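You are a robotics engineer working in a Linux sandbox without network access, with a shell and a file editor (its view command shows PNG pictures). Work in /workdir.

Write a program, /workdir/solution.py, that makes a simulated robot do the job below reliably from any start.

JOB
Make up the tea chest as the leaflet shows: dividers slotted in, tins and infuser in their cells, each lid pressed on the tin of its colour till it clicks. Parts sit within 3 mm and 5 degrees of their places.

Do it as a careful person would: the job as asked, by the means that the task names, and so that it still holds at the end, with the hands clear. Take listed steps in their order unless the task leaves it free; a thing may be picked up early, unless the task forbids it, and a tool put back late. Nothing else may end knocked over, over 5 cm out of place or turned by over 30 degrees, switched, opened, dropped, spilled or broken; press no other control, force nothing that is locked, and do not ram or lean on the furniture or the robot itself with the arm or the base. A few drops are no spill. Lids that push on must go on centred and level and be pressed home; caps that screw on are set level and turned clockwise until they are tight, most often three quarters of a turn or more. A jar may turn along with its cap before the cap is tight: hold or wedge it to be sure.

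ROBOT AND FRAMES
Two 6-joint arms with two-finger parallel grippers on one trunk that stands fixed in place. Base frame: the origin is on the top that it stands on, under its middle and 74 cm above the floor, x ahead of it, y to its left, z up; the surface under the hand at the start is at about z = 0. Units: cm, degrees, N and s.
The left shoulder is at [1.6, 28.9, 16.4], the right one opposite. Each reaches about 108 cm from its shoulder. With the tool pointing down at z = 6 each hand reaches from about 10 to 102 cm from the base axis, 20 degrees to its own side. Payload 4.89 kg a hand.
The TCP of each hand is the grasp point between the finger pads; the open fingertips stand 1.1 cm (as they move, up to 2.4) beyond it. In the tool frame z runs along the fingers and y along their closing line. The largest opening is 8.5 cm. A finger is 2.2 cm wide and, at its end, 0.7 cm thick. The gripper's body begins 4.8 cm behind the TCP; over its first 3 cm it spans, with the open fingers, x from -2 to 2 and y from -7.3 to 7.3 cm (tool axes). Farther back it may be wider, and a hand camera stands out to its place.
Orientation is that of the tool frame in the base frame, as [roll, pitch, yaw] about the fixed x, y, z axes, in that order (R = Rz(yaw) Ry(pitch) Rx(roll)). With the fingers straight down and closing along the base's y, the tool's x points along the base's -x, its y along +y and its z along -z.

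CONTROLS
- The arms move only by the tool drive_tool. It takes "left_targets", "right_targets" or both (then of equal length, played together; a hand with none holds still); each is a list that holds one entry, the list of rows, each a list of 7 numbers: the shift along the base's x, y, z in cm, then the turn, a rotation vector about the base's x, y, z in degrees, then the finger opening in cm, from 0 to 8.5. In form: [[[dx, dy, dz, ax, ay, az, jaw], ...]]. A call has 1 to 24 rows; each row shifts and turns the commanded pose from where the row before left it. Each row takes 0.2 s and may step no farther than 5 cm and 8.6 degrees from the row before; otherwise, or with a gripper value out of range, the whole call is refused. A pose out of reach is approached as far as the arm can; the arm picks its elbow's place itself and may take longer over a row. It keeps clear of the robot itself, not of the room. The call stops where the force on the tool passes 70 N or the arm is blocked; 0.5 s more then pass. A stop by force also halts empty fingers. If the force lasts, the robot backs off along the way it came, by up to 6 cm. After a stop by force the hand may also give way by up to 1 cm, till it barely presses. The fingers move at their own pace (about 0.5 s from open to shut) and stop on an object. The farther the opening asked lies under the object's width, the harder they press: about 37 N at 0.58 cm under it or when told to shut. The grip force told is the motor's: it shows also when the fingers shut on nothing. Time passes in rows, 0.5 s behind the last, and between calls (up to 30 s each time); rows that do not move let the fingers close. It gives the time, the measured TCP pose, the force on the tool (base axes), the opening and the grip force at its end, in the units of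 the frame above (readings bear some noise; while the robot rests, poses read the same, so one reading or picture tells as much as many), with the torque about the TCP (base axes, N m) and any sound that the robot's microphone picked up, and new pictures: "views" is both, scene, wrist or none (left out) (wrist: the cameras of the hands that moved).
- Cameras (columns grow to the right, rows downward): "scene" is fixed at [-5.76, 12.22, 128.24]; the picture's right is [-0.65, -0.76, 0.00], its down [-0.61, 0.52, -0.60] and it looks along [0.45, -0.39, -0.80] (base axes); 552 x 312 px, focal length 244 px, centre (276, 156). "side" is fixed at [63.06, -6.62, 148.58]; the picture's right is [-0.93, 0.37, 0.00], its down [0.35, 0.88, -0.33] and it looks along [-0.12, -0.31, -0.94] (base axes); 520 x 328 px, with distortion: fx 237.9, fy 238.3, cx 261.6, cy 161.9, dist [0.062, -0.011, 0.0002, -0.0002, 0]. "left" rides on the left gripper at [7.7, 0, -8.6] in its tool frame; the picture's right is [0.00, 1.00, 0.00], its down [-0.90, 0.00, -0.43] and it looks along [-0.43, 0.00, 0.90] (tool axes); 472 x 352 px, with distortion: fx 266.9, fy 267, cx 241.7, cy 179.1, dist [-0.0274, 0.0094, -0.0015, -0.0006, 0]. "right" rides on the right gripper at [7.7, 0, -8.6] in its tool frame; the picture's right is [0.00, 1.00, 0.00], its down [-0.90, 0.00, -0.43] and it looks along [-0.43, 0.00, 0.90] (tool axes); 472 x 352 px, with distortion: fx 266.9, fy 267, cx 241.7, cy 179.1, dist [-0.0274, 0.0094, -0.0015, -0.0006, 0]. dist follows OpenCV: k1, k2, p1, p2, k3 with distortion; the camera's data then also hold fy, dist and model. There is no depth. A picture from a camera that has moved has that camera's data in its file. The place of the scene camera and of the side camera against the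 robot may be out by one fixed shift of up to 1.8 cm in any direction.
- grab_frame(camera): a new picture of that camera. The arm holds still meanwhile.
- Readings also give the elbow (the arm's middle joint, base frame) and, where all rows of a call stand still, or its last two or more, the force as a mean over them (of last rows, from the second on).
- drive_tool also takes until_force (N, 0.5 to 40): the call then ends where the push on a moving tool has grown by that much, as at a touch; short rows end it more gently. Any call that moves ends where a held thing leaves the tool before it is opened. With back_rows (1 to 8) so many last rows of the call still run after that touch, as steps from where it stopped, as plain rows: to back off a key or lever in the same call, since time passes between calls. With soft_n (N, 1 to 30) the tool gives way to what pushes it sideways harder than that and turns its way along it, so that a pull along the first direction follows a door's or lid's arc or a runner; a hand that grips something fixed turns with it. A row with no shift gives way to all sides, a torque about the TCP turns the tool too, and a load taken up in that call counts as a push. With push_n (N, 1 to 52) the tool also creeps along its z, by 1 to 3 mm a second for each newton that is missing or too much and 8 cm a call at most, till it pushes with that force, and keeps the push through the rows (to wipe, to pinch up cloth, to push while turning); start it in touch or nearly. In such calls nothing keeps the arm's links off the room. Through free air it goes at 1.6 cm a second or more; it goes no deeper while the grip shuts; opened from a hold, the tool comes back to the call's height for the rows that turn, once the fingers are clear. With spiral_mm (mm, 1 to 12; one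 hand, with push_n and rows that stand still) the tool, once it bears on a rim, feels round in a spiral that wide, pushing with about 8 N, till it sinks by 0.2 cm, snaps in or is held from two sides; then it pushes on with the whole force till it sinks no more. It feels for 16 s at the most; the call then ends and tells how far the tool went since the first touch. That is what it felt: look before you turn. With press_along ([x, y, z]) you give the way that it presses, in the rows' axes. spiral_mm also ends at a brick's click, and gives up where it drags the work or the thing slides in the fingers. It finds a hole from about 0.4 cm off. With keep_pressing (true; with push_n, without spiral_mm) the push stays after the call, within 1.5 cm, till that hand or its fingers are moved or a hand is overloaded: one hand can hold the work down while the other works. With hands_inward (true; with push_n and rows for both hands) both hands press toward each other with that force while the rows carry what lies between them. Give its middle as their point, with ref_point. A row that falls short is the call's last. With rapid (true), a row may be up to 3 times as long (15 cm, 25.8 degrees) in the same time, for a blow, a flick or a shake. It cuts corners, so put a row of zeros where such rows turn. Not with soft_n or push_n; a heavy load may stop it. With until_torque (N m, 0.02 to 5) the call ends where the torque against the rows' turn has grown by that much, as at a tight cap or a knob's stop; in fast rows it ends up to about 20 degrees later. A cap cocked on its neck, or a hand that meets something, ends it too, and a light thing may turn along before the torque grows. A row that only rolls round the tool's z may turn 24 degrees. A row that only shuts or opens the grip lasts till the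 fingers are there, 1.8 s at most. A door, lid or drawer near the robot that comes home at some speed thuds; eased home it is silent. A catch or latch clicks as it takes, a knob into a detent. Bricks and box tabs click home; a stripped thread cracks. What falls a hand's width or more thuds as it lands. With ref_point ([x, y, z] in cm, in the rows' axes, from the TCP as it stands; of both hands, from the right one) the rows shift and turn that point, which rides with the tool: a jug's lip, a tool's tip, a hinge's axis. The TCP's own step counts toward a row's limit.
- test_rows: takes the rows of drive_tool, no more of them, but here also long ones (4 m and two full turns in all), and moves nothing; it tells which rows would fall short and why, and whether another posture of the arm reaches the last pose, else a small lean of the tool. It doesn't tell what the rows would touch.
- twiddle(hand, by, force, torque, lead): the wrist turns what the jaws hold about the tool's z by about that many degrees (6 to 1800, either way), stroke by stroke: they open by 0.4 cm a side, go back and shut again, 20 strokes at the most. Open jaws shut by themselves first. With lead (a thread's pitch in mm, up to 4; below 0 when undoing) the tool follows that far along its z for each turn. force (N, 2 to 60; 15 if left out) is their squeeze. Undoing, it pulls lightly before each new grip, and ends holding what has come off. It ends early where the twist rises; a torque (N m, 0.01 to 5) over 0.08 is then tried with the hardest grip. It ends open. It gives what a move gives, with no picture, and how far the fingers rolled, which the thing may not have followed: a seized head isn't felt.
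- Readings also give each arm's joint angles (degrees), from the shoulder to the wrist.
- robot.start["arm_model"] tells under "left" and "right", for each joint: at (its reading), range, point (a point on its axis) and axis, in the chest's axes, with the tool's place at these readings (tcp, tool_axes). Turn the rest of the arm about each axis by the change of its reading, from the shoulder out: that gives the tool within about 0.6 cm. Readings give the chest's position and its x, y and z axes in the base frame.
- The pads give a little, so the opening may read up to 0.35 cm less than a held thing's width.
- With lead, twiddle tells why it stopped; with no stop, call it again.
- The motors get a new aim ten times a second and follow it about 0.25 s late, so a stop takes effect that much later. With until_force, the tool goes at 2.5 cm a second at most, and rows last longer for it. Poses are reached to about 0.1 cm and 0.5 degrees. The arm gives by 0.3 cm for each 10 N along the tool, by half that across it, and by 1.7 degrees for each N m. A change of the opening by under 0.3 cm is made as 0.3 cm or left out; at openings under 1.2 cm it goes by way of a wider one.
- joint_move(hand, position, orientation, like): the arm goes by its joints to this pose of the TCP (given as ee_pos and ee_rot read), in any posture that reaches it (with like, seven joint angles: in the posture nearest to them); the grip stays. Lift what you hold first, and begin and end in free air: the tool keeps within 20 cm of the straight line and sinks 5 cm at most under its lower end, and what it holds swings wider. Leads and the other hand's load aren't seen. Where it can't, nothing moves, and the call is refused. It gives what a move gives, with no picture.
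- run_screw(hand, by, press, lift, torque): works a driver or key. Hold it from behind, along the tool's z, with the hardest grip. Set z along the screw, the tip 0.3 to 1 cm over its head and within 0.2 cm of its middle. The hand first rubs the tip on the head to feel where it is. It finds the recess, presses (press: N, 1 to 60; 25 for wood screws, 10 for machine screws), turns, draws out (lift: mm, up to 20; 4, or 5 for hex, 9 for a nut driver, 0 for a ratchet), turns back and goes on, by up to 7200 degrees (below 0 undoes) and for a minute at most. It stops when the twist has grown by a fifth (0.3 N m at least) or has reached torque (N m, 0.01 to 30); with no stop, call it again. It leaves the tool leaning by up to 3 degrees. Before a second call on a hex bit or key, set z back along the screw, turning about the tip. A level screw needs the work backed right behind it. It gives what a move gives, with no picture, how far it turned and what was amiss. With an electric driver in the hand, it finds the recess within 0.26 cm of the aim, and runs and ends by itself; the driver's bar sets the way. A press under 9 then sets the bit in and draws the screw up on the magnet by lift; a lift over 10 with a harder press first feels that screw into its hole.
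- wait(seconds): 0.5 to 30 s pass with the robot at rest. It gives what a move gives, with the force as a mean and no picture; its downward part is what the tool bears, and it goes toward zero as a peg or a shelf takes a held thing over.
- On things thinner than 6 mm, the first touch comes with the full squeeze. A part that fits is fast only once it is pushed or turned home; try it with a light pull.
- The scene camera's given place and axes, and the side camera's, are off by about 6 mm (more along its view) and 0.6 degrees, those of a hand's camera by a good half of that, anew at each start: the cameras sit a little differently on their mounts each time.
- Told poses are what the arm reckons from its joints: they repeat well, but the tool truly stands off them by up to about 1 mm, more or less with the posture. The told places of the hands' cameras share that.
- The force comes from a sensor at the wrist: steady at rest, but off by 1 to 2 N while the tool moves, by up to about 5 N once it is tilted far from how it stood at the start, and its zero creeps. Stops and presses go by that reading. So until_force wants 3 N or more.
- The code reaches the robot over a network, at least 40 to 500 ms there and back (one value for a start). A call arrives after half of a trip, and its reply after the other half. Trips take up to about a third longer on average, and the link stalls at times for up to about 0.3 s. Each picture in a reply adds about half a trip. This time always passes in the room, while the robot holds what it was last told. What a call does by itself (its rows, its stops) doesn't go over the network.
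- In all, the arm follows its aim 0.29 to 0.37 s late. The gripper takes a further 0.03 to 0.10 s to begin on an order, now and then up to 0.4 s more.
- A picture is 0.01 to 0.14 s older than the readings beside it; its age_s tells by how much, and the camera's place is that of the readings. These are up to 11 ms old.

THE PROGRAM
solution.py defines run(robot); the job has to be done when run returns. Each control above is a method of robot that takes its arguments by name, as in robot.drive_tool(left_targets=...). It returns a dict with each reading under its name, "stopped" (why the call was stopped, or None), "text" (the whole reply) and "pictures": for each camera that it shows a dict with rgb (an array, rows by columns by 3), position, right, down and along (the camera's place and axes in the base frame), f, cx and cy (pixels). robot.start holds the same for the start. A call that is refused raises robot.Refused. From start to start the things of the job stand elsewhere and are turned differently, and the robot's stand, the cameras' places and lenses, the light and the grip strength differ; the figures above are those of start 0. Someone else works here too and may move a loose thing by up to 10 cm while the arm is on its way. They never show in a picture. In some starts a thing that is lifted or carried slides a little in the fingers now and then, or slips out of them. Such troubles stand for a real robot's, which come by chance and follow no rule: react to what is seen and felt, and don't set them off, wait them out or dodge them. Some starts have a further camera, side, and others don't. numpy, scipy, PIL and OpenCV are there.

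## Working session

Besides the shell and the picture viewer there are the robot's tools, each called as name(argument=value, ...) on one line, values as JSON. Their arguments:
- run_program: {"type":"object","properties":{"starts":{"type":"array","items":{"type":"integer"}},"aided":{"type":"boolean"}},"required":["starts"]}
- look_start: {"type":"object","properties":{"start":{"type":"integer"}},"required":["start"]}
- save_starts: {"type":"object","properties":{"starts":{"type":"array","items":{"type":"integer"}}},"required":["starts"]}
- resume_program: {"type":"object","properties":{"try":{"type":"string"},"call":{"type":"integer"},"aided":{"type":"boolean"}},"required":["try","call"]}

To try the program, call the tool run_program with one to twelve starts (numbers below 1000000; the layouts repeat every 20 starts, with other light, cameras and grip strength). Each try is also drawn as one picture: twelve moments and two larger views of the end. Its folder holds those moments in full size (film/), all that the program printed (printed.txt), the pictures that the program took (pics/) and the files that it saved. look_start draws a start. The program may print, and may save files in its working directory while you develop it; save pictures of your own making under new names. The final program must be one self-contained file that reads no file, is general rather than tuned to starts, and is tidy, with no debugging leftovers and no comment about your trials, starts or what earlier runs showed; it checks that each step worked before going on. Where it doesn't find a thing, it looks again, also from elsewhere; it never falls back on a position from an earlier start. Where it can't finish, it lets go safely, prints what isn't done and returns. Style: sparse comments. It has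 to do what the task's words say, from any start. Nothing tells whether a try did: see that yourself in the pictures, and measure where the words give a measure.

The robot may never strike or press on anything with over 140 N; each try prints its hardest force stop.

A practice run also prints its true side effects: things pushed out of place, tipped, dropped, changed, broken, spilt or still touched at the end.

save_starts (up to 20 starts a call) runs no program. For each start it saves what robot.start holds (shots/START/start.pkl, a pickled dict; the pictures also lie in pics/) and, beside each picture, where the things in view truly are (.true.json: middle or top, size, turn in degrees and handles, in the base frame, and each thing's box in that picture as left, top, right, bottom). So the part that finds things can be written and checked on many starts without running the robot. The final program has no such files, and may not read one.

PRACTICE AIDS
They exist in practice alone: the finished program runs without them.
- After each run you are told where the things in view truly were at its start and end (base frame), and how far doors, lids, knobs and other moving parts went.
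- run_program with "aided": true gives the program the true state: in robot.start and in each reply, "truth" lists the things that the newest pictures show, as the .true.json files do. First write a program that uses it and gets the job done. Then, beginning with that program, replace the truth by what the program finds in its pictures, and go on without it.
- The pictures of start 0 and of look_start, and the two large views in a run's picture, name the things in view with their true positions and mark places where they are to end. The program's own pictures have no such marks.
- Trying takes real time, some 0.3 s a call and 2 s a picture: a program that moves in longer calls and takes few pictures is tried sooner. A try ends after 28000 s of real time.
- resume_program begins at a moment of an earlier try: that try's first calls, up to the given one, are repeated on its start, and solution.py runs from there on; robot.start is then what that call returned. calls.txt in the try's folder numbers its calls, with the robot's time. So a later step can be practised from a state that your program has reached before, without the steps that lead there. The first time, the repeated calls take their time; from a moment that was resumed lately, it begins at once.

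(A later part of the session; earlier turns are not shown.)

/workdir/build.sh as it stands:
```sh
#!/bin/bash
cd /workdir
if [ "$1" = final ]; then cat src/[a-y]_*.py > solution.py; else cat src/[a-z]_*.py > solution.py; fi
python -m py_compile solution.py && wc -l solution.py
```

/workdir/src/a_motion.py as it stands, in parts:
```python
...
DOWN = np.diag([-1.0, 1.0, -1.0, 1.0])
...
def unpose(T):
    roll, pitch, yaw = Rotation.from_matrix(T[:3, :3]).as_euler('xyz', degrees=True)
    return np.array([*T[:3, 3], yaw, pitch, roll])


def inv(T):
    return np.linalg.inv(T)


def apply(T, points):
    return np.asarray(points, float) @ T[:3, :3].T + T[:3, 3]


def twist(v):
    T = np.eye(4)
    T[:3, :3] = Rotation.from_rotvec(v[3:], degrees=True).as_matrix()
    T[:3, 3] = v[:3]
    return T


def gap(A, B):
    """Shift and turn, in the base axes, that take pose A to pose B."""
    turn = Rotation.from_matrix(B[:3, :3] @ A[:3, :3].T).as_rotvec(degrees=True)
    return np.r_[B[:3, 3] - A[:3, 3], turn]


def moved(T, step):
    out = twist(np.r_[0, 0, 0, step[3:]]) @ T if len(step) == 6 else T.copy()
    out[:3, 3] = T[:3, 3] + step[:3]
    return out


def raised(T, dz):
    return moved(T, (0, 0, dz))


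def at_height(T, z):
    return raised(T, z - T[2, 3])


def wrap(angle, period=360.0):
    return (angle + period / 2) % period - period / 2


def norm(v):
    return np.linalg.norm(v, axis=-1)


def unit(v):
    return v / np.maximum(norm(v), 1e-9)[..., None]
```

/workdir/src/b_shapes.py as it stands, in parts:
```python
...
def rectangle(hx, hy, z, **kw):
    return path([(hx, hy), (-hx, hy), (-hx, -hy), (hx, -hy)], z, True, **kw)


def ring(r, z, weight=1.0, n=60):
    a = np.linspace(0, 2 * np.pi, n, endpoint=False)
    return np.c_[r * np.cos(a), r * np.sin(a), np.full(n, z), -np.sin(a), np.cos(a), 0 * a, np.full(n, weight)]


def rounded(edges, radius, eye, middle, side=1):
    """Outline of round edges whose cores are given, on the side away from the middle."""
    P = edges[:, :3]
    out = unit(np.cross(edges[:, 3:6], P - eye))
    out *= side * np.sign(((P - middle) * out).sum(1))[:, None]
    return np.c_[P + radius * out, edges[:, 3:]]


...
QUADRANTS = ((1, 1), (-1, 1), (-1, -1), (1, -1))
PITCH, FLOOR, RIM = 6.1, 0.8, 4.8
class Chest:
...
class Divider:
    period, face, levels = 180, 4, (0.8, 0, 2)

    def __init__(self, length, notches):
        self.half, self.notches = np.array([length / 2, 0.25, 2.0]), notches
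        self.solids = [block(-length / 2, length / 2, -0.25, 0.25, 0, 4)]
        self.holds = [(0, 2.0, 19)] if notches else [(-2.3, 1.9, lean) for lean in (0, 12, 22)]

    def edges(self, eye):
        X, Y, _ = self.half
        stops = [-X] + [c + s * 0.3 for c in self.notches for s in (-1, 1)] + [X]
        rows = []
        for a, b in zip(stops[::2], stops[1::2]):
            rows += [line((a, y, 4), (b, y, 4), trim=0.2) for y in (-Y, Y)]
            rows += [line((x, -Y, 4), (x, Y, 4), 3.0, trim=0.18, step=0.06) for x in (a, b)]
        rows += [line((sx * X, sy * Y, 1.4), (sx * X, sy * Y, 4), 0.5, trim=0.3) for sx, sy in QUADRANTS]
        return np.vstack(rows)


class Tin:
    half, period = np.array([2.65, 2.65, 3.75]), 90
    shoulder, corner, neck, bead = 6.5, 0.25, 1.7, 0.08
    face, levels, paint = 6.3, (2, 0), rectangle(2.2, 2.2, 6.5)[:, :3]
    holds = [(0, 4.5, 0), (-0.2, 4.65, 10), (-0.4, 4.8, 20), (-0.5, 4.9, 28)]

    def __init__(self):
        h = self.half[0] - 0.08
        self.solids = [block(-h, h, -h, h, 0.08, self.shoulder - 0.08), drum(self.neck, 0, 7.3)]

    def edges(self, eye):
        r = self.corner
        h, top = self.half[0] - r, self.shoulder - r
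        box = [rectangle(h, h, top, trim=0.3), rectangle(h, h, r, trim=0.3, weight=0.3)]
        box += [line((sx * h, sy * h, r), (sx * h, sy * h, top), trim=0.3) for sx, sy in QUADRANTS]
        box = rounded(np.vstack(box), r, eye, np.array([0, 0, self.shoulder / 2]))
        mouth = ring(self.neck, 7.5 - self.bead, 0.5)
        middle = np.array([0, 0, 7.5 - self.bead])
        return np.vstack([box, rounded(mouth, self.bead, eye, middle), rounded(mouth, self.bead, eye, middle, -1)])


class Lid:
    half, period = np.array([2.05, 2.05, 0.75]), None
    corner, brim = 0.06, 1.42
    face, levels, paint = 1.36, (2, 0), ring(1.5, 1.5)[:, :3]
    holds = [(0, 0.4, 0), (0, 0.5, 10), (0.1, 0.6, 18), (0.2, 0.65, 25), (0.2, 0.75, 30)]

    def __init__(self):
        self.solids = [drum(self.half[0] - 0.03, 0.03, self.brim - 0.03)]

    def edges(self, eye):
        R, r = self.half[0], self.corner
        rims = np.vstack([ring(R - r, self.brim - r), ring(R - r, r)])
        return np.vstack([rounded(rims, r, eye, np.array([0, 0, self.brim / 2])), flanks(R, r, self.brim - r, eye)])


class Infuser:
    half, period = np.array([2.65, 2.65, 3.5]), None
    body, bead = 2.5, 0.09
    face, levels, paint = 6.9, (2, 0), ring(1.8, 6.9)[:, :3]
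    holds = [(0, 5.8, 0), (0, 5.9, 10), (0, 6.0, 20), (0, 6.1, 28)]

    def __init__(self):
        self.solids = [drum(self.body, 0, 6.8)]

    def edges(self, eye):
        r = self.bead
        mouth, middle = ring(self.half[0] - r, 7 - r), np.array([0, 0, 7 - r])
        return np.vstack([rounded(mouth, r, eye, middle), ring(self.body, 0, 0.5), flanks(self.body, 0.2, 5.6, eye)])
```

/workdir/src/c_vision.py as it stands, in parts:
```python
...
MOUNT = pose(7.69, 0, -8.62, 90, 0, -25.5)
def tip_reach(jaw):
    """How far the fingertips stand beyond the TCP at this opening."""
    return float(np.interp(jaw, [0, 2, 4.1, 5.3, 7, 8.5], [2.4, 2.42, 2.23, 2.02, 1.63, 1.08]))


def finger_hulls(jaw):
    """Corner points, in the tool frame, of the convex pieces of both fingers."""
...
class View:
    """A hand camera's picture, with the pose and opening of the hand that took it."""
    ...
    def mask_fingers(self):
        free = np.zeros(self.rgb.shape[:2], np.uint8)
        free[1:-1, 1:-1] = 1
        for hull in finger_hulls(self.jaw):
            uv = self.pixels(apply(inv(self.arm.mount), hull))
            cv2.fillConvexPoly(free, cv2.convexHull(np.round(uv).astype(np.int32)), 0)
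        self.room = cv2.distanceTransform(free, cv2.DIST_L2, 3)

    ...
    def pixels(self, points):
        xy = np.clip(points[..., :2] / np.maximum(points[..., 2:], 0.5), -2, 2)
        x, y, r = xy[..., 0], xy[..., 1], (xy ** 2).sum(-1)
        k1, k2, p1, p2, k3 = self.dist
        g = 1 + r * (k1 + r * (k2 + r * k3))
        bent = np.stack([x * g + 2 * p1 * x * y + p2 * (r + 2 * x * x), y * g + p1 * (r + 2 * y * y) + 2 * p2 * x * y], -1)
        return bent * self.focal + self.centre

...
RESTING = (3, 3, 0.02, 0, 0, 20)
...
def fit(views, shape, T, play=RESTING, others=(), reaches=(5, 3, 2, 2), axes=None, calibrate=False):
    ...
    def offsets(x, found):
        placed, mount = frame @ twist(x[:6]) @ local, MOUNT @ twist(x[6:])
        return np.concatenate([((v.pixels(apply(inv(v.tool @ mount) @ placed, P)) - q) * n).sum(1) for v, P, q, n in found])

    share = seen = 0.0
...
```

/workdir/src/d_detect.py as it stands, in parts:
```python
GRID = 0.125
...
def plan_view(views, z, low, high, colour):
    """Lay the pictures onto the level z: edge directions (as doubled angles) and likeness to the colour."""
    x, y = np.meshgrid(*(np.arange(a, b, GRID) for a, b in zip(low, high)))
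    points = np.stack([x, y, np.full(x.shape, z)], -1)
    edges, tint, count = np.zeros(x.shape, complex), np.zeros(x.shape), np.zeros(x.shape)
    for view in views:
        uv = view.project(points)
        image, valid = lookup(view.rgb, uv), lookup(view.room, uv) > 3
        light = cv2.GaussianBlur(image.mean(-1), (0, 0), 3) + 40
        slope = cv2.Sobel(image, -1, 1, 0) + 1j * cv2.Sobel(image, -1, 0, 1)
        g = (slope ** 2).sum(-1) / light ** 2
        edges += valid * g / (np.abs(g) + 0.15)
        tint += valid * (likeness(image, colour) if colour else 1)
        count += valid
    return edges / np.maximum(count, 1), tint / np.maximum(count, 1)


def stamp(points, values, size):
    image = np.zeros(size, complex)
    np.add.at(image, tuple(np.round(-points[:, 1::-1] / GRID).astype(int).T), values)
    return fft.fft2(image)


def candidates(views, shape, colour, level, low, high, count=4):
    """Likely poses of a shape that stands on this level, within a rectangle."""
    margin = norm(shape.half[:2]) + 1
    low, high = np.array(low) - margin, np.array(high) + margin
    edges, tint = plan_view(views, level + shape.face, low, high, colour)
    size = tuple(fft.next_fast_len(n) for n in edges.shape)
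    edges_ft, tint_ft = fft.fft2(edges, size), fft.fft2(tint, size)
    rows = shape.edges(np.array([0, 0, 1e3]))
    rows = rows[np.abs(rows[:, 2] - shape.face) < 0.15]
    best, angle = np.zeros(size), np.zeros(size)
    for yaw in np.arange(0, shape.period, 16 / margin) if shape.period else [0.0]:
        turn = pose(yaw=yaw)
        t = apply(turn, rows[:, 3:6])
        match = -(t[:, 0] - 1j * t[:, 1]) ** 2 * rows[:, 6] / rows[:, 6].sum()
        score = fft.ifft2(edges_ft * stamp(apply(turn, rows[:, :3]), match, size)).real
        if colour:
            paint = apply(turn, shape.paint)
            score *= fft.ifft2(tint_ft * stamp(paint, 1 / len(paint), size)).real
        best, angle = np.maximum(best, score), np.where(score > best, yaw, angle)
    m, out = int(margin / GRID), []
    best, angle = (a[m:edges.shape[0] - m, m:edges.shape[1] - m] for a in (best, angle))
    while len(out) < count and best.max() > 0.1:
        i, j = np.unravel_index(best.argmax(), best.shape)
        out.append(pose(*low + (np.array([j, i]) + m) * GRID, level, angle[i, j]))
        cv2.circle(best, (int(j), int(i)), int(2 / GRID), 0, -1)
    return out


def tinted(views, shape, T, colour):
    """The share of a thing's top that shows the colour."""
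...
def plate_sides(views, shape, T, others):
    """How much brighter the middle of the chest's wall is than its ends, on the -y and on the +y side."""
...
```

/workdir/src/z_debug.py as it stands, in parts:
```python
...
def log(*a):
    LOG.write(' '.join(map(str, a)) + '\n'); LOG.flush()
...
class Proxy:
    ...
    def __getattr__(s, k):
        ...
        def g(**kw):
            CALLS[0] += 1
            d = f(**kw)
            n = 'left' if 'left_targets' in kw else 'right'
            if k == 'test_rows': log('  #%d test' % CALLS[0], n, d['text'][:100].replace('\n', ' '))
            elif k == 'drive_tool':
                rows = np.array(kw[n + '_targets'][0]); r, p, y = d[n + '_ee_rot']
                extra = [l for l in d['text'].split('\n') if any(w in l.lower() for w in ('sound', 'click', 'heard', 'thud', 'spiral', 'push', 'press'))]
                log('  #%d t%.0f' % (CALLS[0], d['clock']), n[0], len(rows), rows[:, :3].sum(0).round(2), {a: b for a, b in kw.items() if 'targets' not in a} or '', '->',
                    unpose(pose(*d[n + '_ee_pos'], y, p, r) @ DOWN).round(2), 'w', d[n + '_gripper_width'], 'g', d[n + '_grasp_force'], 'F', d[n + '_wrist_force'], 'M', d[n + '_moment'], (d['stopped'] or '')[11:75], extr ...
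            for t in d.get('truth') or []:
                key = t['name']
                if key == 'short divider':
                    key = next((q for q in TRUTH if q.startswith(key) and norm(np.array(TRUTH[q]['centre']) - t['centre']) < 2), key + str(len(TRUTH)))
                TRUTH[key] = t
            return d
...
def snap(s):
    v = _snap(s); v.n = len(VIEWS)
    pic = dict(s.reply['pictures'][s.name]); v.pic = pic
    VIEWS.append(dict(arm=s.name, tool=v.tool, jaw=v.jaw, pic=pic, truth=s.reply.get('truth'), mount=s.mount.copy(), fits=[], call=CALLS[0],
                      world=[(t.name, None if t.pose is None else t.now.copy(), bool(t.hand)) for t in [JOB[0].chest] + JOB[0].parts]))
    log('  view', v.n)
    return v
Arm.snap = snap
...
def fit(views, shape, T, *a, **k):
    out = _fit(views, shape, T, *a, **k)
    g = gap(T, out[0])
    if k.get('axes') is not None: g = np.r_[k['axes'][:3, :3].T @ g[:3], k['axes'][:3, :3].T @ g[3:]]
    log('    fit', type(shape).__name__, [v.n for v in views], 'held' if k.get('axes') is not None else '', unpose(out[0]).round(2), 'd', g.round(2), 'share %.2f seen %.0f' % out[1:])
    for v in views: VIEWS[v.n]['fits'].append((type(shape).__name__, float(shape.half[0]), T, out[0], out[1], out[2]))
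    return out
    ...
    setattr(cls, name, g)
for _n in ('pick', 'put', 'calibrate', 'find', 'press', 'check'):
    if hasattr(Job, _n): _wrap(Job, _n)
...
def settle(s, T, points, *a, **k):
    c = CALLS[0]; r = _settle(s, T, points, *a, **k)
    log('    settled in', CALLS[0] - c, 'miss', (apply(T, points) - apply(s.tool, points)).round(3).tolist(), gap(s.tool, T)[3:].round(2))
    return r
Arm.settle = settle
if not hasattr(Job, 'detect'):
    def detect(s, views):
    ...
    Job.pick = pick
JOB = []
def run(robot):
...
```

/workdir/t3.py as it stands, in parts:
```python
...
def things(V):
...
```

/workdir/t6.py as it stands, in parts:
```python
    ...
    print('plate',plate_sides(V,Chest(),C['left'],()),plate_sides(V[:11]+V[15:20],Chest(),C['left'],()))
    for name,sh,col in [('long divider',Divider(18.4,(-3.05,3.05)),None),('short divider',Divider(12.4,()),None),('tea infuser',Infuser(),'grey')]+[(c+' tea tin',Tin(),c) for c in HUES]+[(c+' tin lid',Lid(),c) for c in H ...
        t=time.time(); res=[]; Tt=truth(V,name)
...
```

View /workdir/v/a.png

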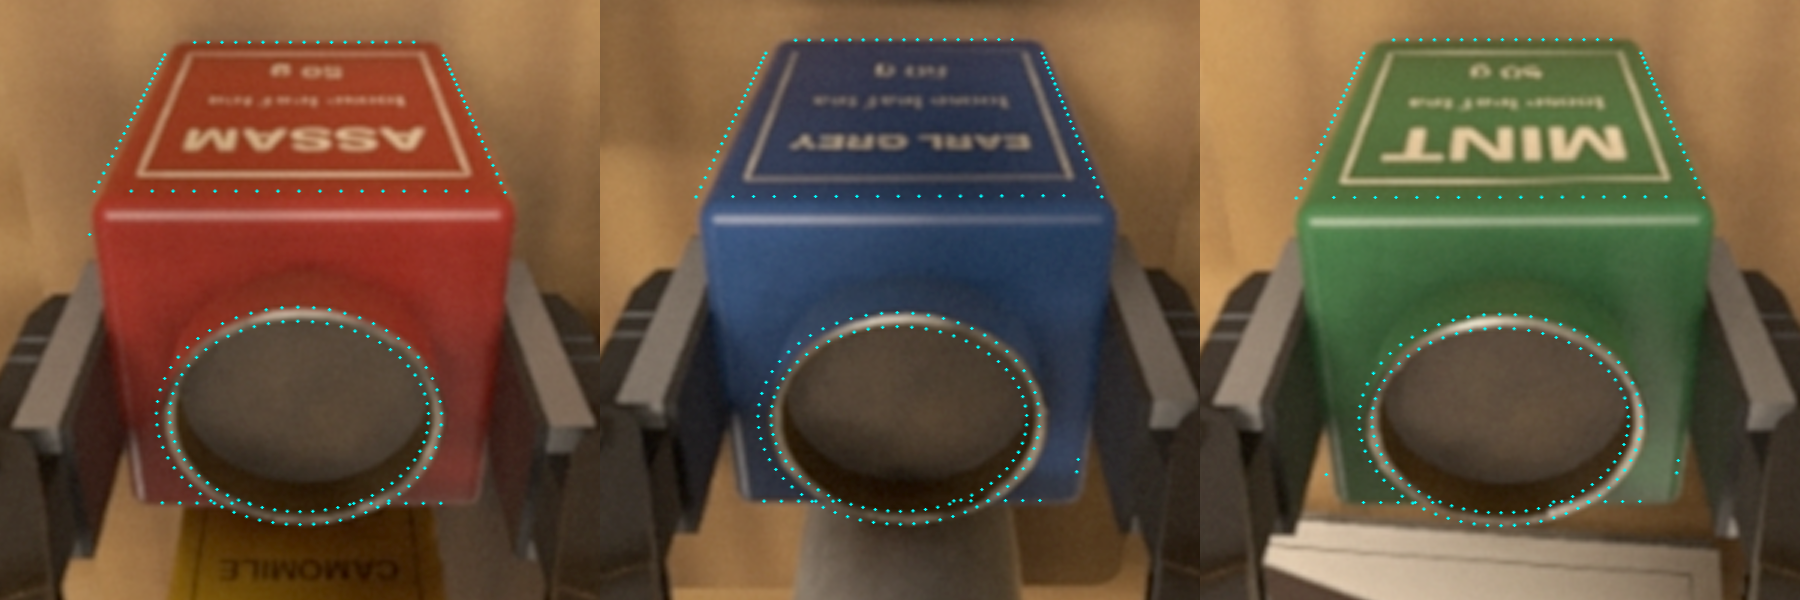

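```bash
cd /workdir; python - <<'E'
s=open('src/b_shapes.py').read()
a=s.index("        r = self.corner\n        h, top"); b=s.index("        mouth = ring(self.neck")
s=s[:a]+"""        size = np.array([self.half[0], self.half[1], self.shoulder / 2])
        centre, core, box = size * [0, 0, 1], size - self.corner, []
        for a, b in itertools.combinations(np.vstack([np.eye(3), -np.eye(3)]), 2):
            if a @ b == 0 and (a @ (eye - centre) > abs(a @ size)) != (b @ (eye - centre) > abs(b @ size)):
                middle, along = centre + (a + b) * core, np.cross(a, b) * core
                box.append(line(middle - along, middle + along, 0.4 if (a + b)[2] < 0 else 1, trim=0.3))
        box = rounded(np.vstack(box), self.corner, eye, centre)
"""+s[b:]
open('src/b_shapes.py','w').write(s)

s=open('src/c_vision.py').read()
s=s.replace("""        placed, mount = frame @ twist(x[:6]) @ local, MOUNT @ twist(x[6:])
        return np.concatenate([((v.pixels(apply(inv(v.tool @ mount) @ placed, P)) - q) * n).sum(1) for v, P, q, n in found])
""","""        placed, out = frame @ twist(x[:6]) @ local, []
        for view, P, target, normal in found:
            camera = view.tool @ MOUNT @ twist(x[6:]) if calibrate else view.camera
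            out.append(((view.pixels(apply(inv(camera) @ placed, P)) - target) * normal).sum(1))
        return np.concatenate(out)
""")
open('src/c_vision.py','w').write(s)

s=open('src/d_detect.py').read()
s=s.replace("""def candidates(views, shape, colour, level, low, high, count=4):
    \"\"\"Likely poses of a shape that stands on this level, within a rectangle.\"\"\"""","""def candidates(views, shape, colour, level, low, high, others, count=3):
    \"\"\"Likely poses of a shape that stands on this level, within a rectangle and clear of the other things.\"\"\"""")
s=s.replace("""    m, out = int(margin / GRID), []
""","""    for other, T in others:
        corners = apply(T, [(*(other.half[:2] + 0.5) * q, 0) for q in QUADRANTS])[:, :2]
        cv2.fillConvexPoly(best, np.round((corners - low) / GRID).astype(np.int32), 0)
    m, out = int(margin / GRID), []
""")
s=s.replace("np.zeros(size, complex)","np.zeros(size, np.complex64)").replace("np.zeros(x.shape, complex), np.zeros(x.shape), np.zeros(x.shape)","np.zeros(x.shape, np.complex64), *np.zeros((2, *x.shape), np.float32)")
open('src/d_detect.py','w').write(s)
E
cat > src/e_arm.py <<'E'


# Arms

class Trouble(Exception):
    pass


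def hand_points(jaw):
    """Points all over the fingers, the gripper's body and its camera, in the tool frame."""
    boxes = [((-4, 4), (-4.5, 4.5), (-12, -7)), ((-2, 2), (-4, 4), (-7, -4.8)), ((5.5, 10), (-2.5, 2.5), (-11, -7.5))]
    hulls = finger_hulls(jaw) + [np.array(list(itertools.product(*box)), float) for box in boxes]
    s = np.linspace(0, 1, 6)[:, None]
    return np.vstack([a + s * (b - a) for hull in hulls for a, b in itertools.combinations(hull, 2)])


def viewpoint(point, distance, yaw=0.0, lean=25.0):
    """The tool pose whose camera looks at the point; leaning by 25 degrees, it looks straight down."""
    T = pose(0, 0, 0, yaw, lean) @ DOWN
    return moved(T, np.array(point) - apply(T @ MOUNT, (0, 0, distance)))


class Arm:
    def __init__(self, robot, name):
        self.robot, self.name = robot, name
        self.side = 1 if name == 'left' else -1
        self.base = np.array(robot.start['arm_model'][name]['point'][0][:2])
        self.mount = MOUNT.copy()
        self.read(robot.start)
        self.aim, self.jaw, self.heard = self.pose.copy(), 8.5, ''

    def read(self, reply):
        roll, pitch, yaw = reply[self.name + '_ee_rot']
        self.pose = pose(*reply[self.name + '_ee_pos'], yaw, pitch, roll)
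        self.width = reply[self.name + '_gripper_width']
        self.reply = reply

    def heading(self, point):
        """The tool's yaw at which the wrist stands in the middle of its range."""
        d = point[:2] - self.base
        return math.degrees(math.atan2(d[1], d[0]) + self.side * math.asin(min(1, 13.4 / norm(d))))

    def coords(self, T):
        c = unpose(T @ DOWN)
        middle = self.heading(apply(T, WRIST))
        c[3] = middle + wrap(c[3] - middle)
        return c

    def rows(self, *way, step=3.0, turn=6.5, eased=False):
        out = []
        for a, b in itertools.pairwise(map(self.coords, way)):
            n = math.ceil(max(norm((b - a)[:3]) / step, np.abs((b - a)[3:]).sum() / turn) - 1e-6)
            if n > 0:
                shares = np.cumsum([0, 0.3, 0.7] + [1] * (n - 1) + [0.7, 0.3] if eased else [0] + [1] * n)
                poses = [pose(*(a + (b - a) * s)) for s in shares / shares[-1]]
                out += [[*gap(p, q).tolist(), self.jaw] for p, q in itertools.pairwise(poses)]
        return out

    def rest(self, n):
        return [[0.0] * 6 + [self.jaw]] * n

    def drive(self, rows, **options):
        """Returns why the rows were cut short, or None."""
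        for i in range(0, len(rows), 24):
            self.read(self.robot.drive_tool(**{self.name + '_targets': [rows[i:i + 24]]}, **options))
            self.heard += str(self.reply.get('heard', ''))
            for row in rows[i:i + 24]:
                self.aim = moved(self.aim, row[:6])
            error = gap(self.aim, self.pose)
            short = norm(error[:3]) > (2 if 'until_force' in options else 0.8) or norm(error[3:]) > 3
            if self.reply['stopped'] or short:
                self.aim = self.pose.copy()
                return self.reply['stopped'] or 'the arm fell short'
        return None

    def move(self, *way):
        why = self.drive(self.rows(self.aim, *way, eased=True) + self.rest(1))
        if why:
            raise Trouble(why)
        self.aim = moved(self.aim, gap(self.aim, self.pose) * [0.7, 0.7, 0.7, 0.3, 0.3, 0.3])

    def feel(self, T, force, step=0.25):
        """Go slowly towards T; tells whether something stopped the hand."""
        return bool(self.drive(self.rows(self.aim, T, step=step), until_force=force))

    def reaches(self, *way):
        rows = self.rows(self.aim, *way, step=100, turn=60)
        try:
            return not rows or 'fall short' not in self.robot.test_rows(**{self.name + '_targets': [rows]})['text']
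        except self.robot.Refused:
            return False

    def grip(self, opening):
        self.jaw = float(np.clip(opening, 0, 8.5))
        self.drive(self.rest(3))

    def snap(self):
        self.drive(self.rest(2), views='wrist')
        pictures = self.reply['pictures']
        if self.name not in pictures:
            pictures = self.robot.grab_frame(camera=self.name)['pictures']
        return View(self, pictures[self.name], self.pose, self.width)

    def settle(self, T, points, tolerance):
        """Come down to T until these points, given in the tool frame, stand over their places.

        The joints stick on small steps, so each try backs off and comes in anew from the same side.
        """
        goal, aim = apply(T, points), T
        for i in range(9):
            above = raised(aim, 0.6)
            back = moved(above, (0, 0.28 * self.side, 0.3, 0, 0, 1.2))
            why = self.drive(self.rows(self.aim, back, above, step=1.5) + self.rows(above, aim, step=0.2) + self.rest(1))
            if why:
                raise Trouble(why)
            miss = goal - apply(self.pose, points)
            if norm(miss[:, :2]).max() < tolerance * (1 + 0.15 * i):
                break
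            aim = moved(aim, 0.75 * np.r_[miss.mean(0), 0, 0, gap(self.pose, T)[5]])
E
sed -i 's/^DOWN = .*/&\nWRIST = (0, 0, -24)/' src/a_motion.py
cat > src/f_job.py <<'E'


# The job

CELLS = dict(red=(-1, 0.5), blue=(0, 0.5), green=(1, 0.5), yellow=(-1, -0.5), infuser=(0, -0.5), purple=(1, -0.5))
BENCH = np.array([[10, -58], [56, 48]])
NUDGES = ((0, 0), (0, 0), (0, 0.07), (0, -0.07), (0.09, 0), (-0.09, 0), (0, 0.14), (0, -0.14))


class Thing:
    """Its pose is kept relative to its carrier: none, a hand, or the thing that it sits in."""

    def __init__(self, name, shape, colour=None, home=None, spot=None):
        self.name, self.shape, self.colour, self.home, self.spot = name, shape, colour, home, spot
        self.carrier = self.local = None
        self.width = 2 * shape.half[1]

    @property
    def pose(self):
        return self.carrier.pose @ self.local if self.carrier else self.local

    @pose.setter
    def pose(self, T):
        self.local = inv(self.carrier.pose) @ T if self.carrier else T

    @property
    def place(self):
        return self.home.pose @ self.spot

    @property
    def done(self):
        return self.carrier is self.home

    def pass_to(self, carrier):
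        T, self.carrier = self.pose, carrier
        self.pose = T

    def turns(self):
        return [pose(yaw=a) for a in range(0, 360, self.shape.period or 15)]


def leaflet_steps(chest):
    """The parts in the leaflet's order; their spots are given with the chest's plate towards -y."""
    def cell(key):
        return pose(*PITCH * np.array(CELLS[key]), FLOOR)

    parts = [Thing('long divider', Divider(18.4, (-PITCH / 2, PITCH / 2)), None, chest, pose(z=FLOOR))]
    parts += [Thing('short divider', Divider(12.4, ()), None, chest, pose(s * PITCH / 2, 0, FLOOR, 90)) for s in (-1, 1)]
    for row in (('red', 'blue', 'green'), ('yellow', 'purple')):
        tins = [Thing(colour + ' tin', Tin(), colour, chest, cell(colour)) for colour in row]
        parts += tins + [Thing(tin.colour + ' lid', Lid(), tin.colour, tin, pose(z=Tin.seat)) for tin in tins]
    return parts + [Thing('infuser', Infuser(), 'grey', chest, cell('infuser'))]


class Job:
    def __init__(self, robot):
        self.arms = [Arm(robot, 'left'), Arm(robot, 'right')]
        self.chest = Thing('chest', Chest())
        self.parts = leaflet_steps(self.chest)
        self.things = [self.chest] + self.parts
        self.front = 42.0

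    def others(self, *but, near=None):
        out = [(t.shape, t.pose) for t in self.things if t not in but and t.local is not None]
        return [(s, T) for s, T in out if near is None or norm(T[:2, 3] - near[:2, 3]) < 13 + s.half[0]]

    def load(self, arm):
        return next((part for part in self.parts if part.carrier is arm), None)

    # Getting about

    def way(self, arm, T):
        """Up, across and down to T, clear of all that stands near the way or may have been moved there."""
        part = self.load(arm)
        hang = max(2.5, part.local[2, 3] + 0.5 if part else 0)
        span = max(7, part.shape.half[0] + 3 if part else 0)
        line, top = np.linspace(arm.aim[:2, 3], T[:2, 3], 20), 2.0
        for thing in self.things:
            if thing is not part and thing.local is not None:
                if norm(line - thing.pose[:2, 3]).min() < span + thing.shape.half[0] + (0 if thing.carrier else 8):
                    top = max(top, thing.pose[2, 3] + 2 * thing.shape.half[2])
        z = top + hang + 1.2
        return [at_height(arm.aim, max(z, arm.aim[2, 3])), at_height(T, max(z, T[2, 3])), T]

    def park(self, arm):
        T = pose(36, 50 * arm.side, 26) @ DOWN
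        if norm(gap(arm.aim, T)[:3]) > 2:
            arm.move(*self.way(arm, T))

    def make_room(self, arm):
        self.park(self.arms[arm is self.arms[0]])

    def travel(self, arm, T):
        self.make_room(arm)
        arm.move(*self.way(arm, T))

    def strain(self, arm, T, jaw=0, others=()):
        """How ill a tool pose suits: fingers near things, the wrist near its limits, the hand near the leaflet."""
        points = apply(T, hand_points(jaw)) if others else None
        room = min([9] + [(apply(inv(U), points) @ A.T - b).max(1).min() for s, U in others for A, b in s.solids])
        wrist = apply(T, WRIST)
        twisted = abs(arm.coords(T)[3] - arm.heading(wrist))
        ahead = max(x + r - 0.45 * z for (x, _, z), r in ((wrist, 6), (apply(T, (8, 0, -9)), 3))) - self.front - 4
        return (10 * max(0, 0.5 - room) + 100 * max(0, -room) + (twisted / 120) ** 2 + max(0, twisted - 160)
                + 2 * max(0, 22 - norm(wrist[:2] - arm.base)) + 2 * max(0, ahead))

    def look_from(self, arm, poses):
        """A picture from the first of these tool poses that the arm reaches."""
        self.make_room(arm)
        for T in poses:
            if arm.reaches(*self.way(arm, T)):
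                self.travel(arm, T)
                return [arm.snap()]
        return []

    def free_arm(self, point):
        arm = min((a for a in self.arms if not self.load(a)), key=lambda a: norm(point[:2] - a.base))
        arm.jaw = 8.5
        return arm

    # Finding things

    def recognise(self, thing, views, low, high):
        shape, best, others = thing.shape, 0.42, self.others(*(self.things if thing is self.chest else [thing]))
        found = None
        for rank, level in enumerate(shape.levels):
            for T in candidates(views, shape, thing.colour, level, low, high, others):
                T, share, seen = fit(views, shape, T, others=self.others(thing, near=T), reaches=(4, 2, 2))
                tint = tinted(views, shape, T, thing.colour) if thing.colour else 1
                merit = share * tint * seen / (seen + 15) - 0.04 * rank
                if merit > best and tint > 0.65:
                    found, best = T, merit
        if found is not None:
            if thing.local is not None and shape.period:
                found = min((found @ turn for turn in thing.turns()), key=lambda T: norm(gap(thing.pose, T)[3:]))
            thing.pose = found
        return found is not None

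    def overview(self, shift=0.0):
        views = []
        for arm in self.arms:
            if not self.load(arm):
                arm.jaw = 8.5
                for x, y in ((30, 34), (35, 16), (30, -2)):
                    point = (x + shift, y * arm.side - 4, 0)
                    views += self.look_from(arm, [viewpoint(point, 44, 0, lean) for lean in (25, 10)])
        return views

    def find(self, thing):
        """Look for a thing where it last was, then all over the bench."""
        if thing.local is not None:
            point = thing.pose[:3, 3] * [1, 1, 0]
            arm, views = self.free_arm(point), []
            for shift in ((0, 7, 0), (5, -7, 0)):
                poses = [viewpoint(point + shift + (dx, 0, 0), 38, 0, 25) for dx in (0, 6, 12)]
                views += self.look_from(arm, poses)
            if views and self.recognise(thing, views, point[:2] - 14, point[:2] + 14):
                return
        if not self.recognise(thing, self.overview(5), *BENCH):
            raise Trouble(f'the {thing.name} is not to be seen')

    def calibrate(self, arm, views):
        """Find how the arm's camera sits on the hand, from pictures of the chest taken all round."""
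        centre = apply(self.chest.pose, (0, 0, 4))
        for yaw, lean in ((-125, 0), (-65, 25), (0, -10), (65, 25), (125, 0)):
            views = views + self.look_from(arm, [viewpoint(centre, d, arm.heading(centre) + yaw, lean) for d in (26, 31)])
        T = fit(views, self.chest.shape, self.chest.pose, reaches=(12, 8, 5, 3, 2, 2), calibrate=True)[0]
        for view in views:
            view.mask_fingers()
        self.chest.pose, share, _ = fit(views, self.chest.shape, T, reaches=(2, 2), calibrate=True)
        return views

    def face_plate(self, views):
        """Turn the chest's frame so that its plate lies towards -y."""
        chest = self.chest
        for side in (-1, 1, None):
            minus, plus = (r or 1 for r in plate_sides(views, chest.shape, chest.pose, self.others(chest)))
            if max(minus, plus) > 1.25 * min(minus, plus) and max(minus, plus) > 1.25:
                chest.pose = chest.pose @ pose(yaw=0 if minus > plus else 180)
                return
            if side:
                wall = apply(chest.pose, (0, side * chest.shape.half[1], 2.4))
                yaw = unpose(chest.pose)[3] - 90 * side
                for arm in self.arms:
                    poses = [viewpoint(wall, 32, yaw + turn, 0) for turn in (0, 30, -30)]
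                    views = views + self.look_from(arm, [T for T in poses if self.strain(arm, T) < 4])
        raise Trouble("the chest's plate is not to be seen")

    def survey(self):
        for arm in self.arms:
            arm.move(at_height(arm.aim, max(35, arm.aim[2, 3])), pose(36, 50 * arm.side, 33) @ DOWN)
        views = self.overview()
        if not any(self.recognise(self.chest, [v for v in views if v.arm is arm], *BENCH) for arm in self.arms):
            self.find(self.chest)
        close = sum((self.calibrate(arm, [v for v in views if v.arm is arm]) for arm in self.arms), [])
        for part in sorted(self.parts, key=lambda part: -part.shape.half.prod()):
            if not self.recognise(part, views, *BENCH):
                self.find(part)
        self.front = max(apply(T, [(*s.half[:2] * q, 0) for q in QUADRANTS])[:, 0].max() for s, T in self.others())
        self.face_plate(close)

    def measure(self, thing, view, play=RESTING):
        """Correct a thing's pose from a close picture; tells whether it was there."""
        others = self.others(thing, near=thing.pose)
        tries = (fit([view], thing.shape, thing.pose, play, others, reaches) for reaches in ((3, 2, 2), (9, 6, 3, 2, 2)))
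        T, share, seen = max(tries, key=lambda result: result[1])
        if share < 0.5 or seen < 15:
            return False
        thing.pose = T
        return True

    def measure_held(self, part, view, play):
        T, share, _ = fit([view], part.shape, part.pose, play, reaches=(3, 2, 2), axes=view.tool)
        return T, share

    # Handling

    def grasp(self, part):
        """An arm and a tool pose, relative to the part, that suit both where it is and where it goes."""
        here, there, plans = self.others(part, near=part.pose), self.others(part, near=part.place), []
        for arm in self.arms:
            far = 0.3 * max(0, norm(part.pose[:2, 3] - arm.base) - 40)
            for x, z, lean in part.shape.holds:
                hold = pose(x, 0, z, 0, lean) @ DOWN @ pose(z=-tip_reach(part.width))
                put = min(self.strain(arm, part.place @ turn @ hold, part.width + 0.4, there) for turn in part.turns())
                for turn in part.turns():
                    take = self.strain(arm, part.pose @ turn @ hold, part.width + 1.4, here)
                    plans.append((take + put + far + lean / 10, arm, turn @ hold))
        for _, arm, hold in sorted(plans, key=lambda plan: plan[0])[:60]:
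            T = part.pose @ hold
            self.make_room(arm)
            inward = moved(T, np.r_[0.6 * unit(arm.base - T[:2, 3]), 0])
            if arm.reaches(*self.way(arm, raised(T, 5.5)), T, inward):
                return arm, hold
        raise Trouble(f'the {part.name} is out of reach')

    def pick(self, part):
        for _ in range(4):
            arm, hold = self.grasp(part)
            arm.jaw = part.width + 2.5
            self.travel(arm, raised(part.pose @ hold, 5.5))
            view, before = arm.snap(), part.pose
            if not self.measure(part, view) or part.colour and tinted([view], part.shape, part.pose, part.colour) < 0.5:
                self.find(part)
            elif norm(gap(before, part.pose)[:3]) < 0.6:
                break
        else:
            raise Trouble(f'the {part.name} is not where it seems to be')
        arm.jaw = part.width + 1.4
        arm.move(raised(part.pose @ hold, 3.6))
        if arm.feel(part.pose @ hold, 6, 0.5):
            raise Trouble(f'the fingers met something by the {part.name}')
        arm.grip(part.width - 0.8)
        if abs(arm.width - part.width + 0.05) > 0.3:
            raise Trouble(f'the grip on the {part.name} is amiss')
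        part.pass_to(arm)
        # The pads centre the part and lay it flat against themselves.
        x, _, z, _, pitch, _ = unpose(DOWN @ part.local @ inv(inv(hold) @ DOWN @ pose(0, 0, 0)) if False else DOWN @ part.local @ pose(yaw=unpose(hold @ DOWN)[3]))
        part.local = DOWN @ pose(x, 0, z, 0, pitch) @ pose(yaw=-unpose(hold @ DOWN)[3])
        view = arm.snap()
        part.pose = self.measure_held(part, view, (0.03, 0.08, 0, 0, 0, 0))[0]
        self.measure_held(part, view, (0.5, 0.08, 0.5, 0, 5, 0))
        arm.feel(raised(arm.aim, 1.6), 12, 0.4)

    def hover(self, part):
        """Carry the part over its place and look at both; returns the turn in which it is to go in."""
        arm, shape = part.carrier, part.shape
        self.make_room(arm)
        there = self.others(part, near=part.place)
        plans = [(part.place @ turn @ inv(part.local), turn) for turn in part.turns()]
        for T, turn in sorted(plans, key=lambda plan: self.strain(arm, plan[0], part.width + 0.4, there)):
            aside = moved(T, np.r_[-shape.aside * unit(T[:2, 0]), shape.hover])
            if arm.reaches(*self.way(arm, aside), raised(T, shape.hover), T):
                break
        else:
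            raise Trouble(f'the place of the {part.name} is out of reach')
        self.travel(arm, aside)
        view = arm.snap()
        self.measure_held(part, view, (0.5, 0.08, 0.5, 0, 5, 0))
        if not self.measure(part.home, view):
            self.find(self.chest)
            return None
        return turn

    def put(self, part):
        arm, shape = part.carrier, part.shape
        ends = apply(part.local, [(s * shape.half[0], 0, 0) for s in (-1, 1)])
        for nudge in NUDGES:
            turn = self.hover(part)
            if turn is None:
                continue
            T = part.place @ turn @ pose(*nudge) @ inv(part.local)
            arm.move(raised(T, shape.hover))
            if arm.feel(raised(T, shape.depth + 1.2), 5, 0.5):
                continue
            arm.settle(raised(T, shape.depth + 0.35), ends, shape.tolerance)
            if self.press(part, T) if isinstance(shape, Lid) else self.insert(part, T):
                break
        else:
            raise Trouble(f'the {part.name} does not go in')
        part.pass_to(part.home)
        arm.grip(part.width + 0.4)
        arm.move(raised(arm.aim, 6))
        arm.jaw = min(8.5, part.width + 3)
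        part.pose = part.place @ turn
        self.measure(part, arm.snap(), (0.5, 0.5, 0.3, 0, 0, 3))

    def insert(self, part, T):
        arm, depth = part.carrier, part.shape.depth

        def left():
            return arm.pose[2, 3] - T[2, 3]

        if arm.feel(raised(arm.aim, -1.2), 4, 0.2) and left() > depth - 0.4:
            return False
        arm.feel(raised(arm.aim, -left() - 0.5), 12)
        return left() < 0.25

    def press(self, lid, T):
        arm = lid.carrier
        arm.heard = ''
        for force in (24, 42):
            arm.feel(raised(arm.aim, T[2, 3] - arm.pose[2, 3] - 1.6), force, 0.12)
            if 'snap' in arm.heard or 'click' in arm.heard:
                return True
        return False

    def run(self):
        self.survey()
        for part in self.parts:
            self.pick(part)
            self.put(part)
        for arm in self.arms:
            self.park(arm)


def run(robot):
    Job(robot).run()
E
python - <<'E'
s=open('/workdir/src/f_job.py').read()
a=s.index("        x, _, z, _, pitch, _ = unpose("); b=s.index("        view = arm.snap()\n        part.pose = self.measure_held")
s=s[:a]+"""        turn = pose(yaw=unpose(hold @ DOWN)[3])
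        x, _, z, _, pitch, _ = unpose(DOWN @ part.local @ turn)
        part.local = DOWN @ pose(x, 0, z, 0, pitch) @ inv(turn)
"""+s[b:]
open('/workdir/src/f_job.py','w').write(s)
s=open('/workdir/src/b_shapes.py').read()
s=s.replace("    period, face, levels = 180, 4, (0.8, 0, 2)\n","    period, face, levels = 180, 4, (0.8, 0, 2)\n    depth, hover, aside, tolerance = 4, 5.5, 0, 0.025\n")
s=s.replace("    holds = [(0, 4.5, 0)","    seat = 6.65\n    depth, hover, aside, tolerance = 4, 9.4, 0, 0.05\n    holds = [(0, 4.5, 0)")
s=s.replace("    holds = [(0, 0.4, 0)","    depth, hover, aside, tolerance = 0.85, 3.2, 4.5, 0.04\n    holds = [(0, 0.4, 0)")
s=s.replace("    holds = [(0, 5.8, 0)","    depth, hover, aside, tolerance = 4, 9.4, 0, 0.05\n    holds = [(0, 5.8, 0)")
open('/workdir/src/b_shapes.py','w').write(s)
s=open('/workdir/src/z_debug.py').read()
a=s.index("if not hasattr(Job, 'detect')"); b=s.index("JOB = []")
s=s[:a]+s[b:]
s=s.replace("(t.name, None if t.pose is None else t.now.copy(), bool(t.hand)) for t in [JOB[0].chest] + JOB[0].parts","(t.name, None if t.local is None else t.pose.copy(), getattr(t.carrier, 'name', None)) for t in JOB[0].things")
s=s.replace("apply(s.tool, points)","apply(s.pose, points)").replace("gap(s.tool, T)","gap(s.pose, T)")
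s=s.replace("extra or '', d['text'][-400:] if 'push_n' in kw else '')","'HEARD %s' % d['heard'] if 'heard' in d else '')")
s=s.replace("(d['stopped'] or '')[11:75]","(d['stopped'] or '').replace('the force on the tool changed by as much as was asked; the commanded pose now lies where the tool got', 'FELT')[:200]")
s=s.replace("    log('  view', v.n)\n","""    held = JOB[0].load(s)
    tr = [t for t in (s.reply.get('truth') or []) if held and norm(np.array(t['centre']) - apply(held.pose, (0, 0, held.shape.half[2]))) < 1.5]
    log('  view', v.n, *[('truth-belief', (np.array(t['centre']) - apply(held.pose, (0, 0, held.shape.half[2]))).round(2), 'tilt', t['tilt'], t['foot_top_z']) for t in tr])
""")
s=s.replace("('pick', 'put', 'calibrate', 'find', 'press', 'check')","('pick', 'put', 'calibrate', 'find', 'press', 'check', 'recognise', 'face_plate')")
open('/workdir/src/z_debug.py','w').write(s)
E
./build.sh
```

```text
1014 solution.py
```

run_program(starts=[0], aided=true)

```text
start 0: the program ran to its end; ended at 366 s after 156 calls; force stops 0; side effects: none; picture: runs/013_start0/film.png
truly, at the start (base frame, cm): wooden tea chest middle [36.3, -8.1, 2.4], turned 0.0 degrees; long divider middle [43.6, -39.7, 2.8], turned -106.0 degrees; short divider middle [33.1, -36.6, 2.8], turned -106.0 degrees; short divider middle [38.3, -38.1, 2.8], turned -106.0 degrees; red tea tin middle [23.9, 10.6, 5.8], turned -85.0 degrees; blue tea tin middle [32.0, 21.3, 5.8], turned -85.0 degrees; green tea tin middle [41.8, 12.1, 5.8], turned -85.0 degrees; yellow tea tin middle [32.8, 11.3, 5.8], turned -85.0 degrees; purple tea tin middle [23.0, 20.6, 5.8], turned -85.0 degrees; tea infuser middle [41.0, 22.1, 5.5], turned -85.0 degrees; red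 tin lid middle [26.0, -42.3, 2.8], turned -106.0 degrees; blue tin lid middle [23.4, -29.7, 2.8], turned -106.0 degrees; green tin lid middle [30.2, -27.9, 2.8], turned -106.0 degrees; yellow tin lid middle [21.3, -37.0, 2.8], turned -106.0 degrees; purple tin lid middle [28.1, -35.1, 2.8], turned -106.0 degrees; tea chest leaflet middle [64.6, -1.5, 13.3], turned -92.0 degrees
truly, at the end (base frame, cm): wooden tea chest middle [36.3, -8.1, 2.4], turned 0.0 degrees; long divider middle [36.3, -8.1, 2.8], turned 0.0 degrees; short divider middle [33.3, -8.1, 2.8], turned 90.0 degrees; short divider middle [39.4, -8.1, 2.8], turned 90.0 degrees; red tea tin middle [30.2, -5.0, 4.6], turned -179.0 degrees; blue tea tin middle [31.0, 22.7, 5.8], turned -93.0 degrees; green tea tin middle [41.8, 12.1, 5.8], turned -85.0 degrees; yellow tea tin middle [32.8, 11.3, 5.8], turned -85.0 degrees; purple tea tin middle [23.0, 20.6, 5.8], turned -85.0 degrees; tea infuser middle [41.0, 22.1, 5.5], turned -85.0 degrees; red tin lid middle [26.0, -42.3, 2.8], turned -106.0 degrees; blue tin lid middle [23.4, -29.7, 2.8], turned -106.0 degrees; green tin lid middle [30.2, -27.9, 2.8], turned -106.0 degrees; yellow tin lid middle [21.3, -37.0, 2.8], turned -106.0 degrees; purple tin lid middle [28.1, -35.1, 2.8], turned -106.0 degrees; tea tin board middle [32.4, 16.3, 1.0], turned -85.0 degrees
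over(part)
  File "solution.py", line 876, in hover
    self.travel(arm, aside)
    ~~~~~~~~~~~^^^^^^^^^^^^
  File "solution.py", line 693, in travel
    arm.move(*self.way(arm, T))
    ~~~~~~~~^^^^^^^^^^^^^^^^^^^
  File "solution.py", line 558, in move
    raise Trouble(why)
<run_path>.Trouble: stopped in row 7 (left hand): the held thing left the tool; the commanded pose is now the measured one
```

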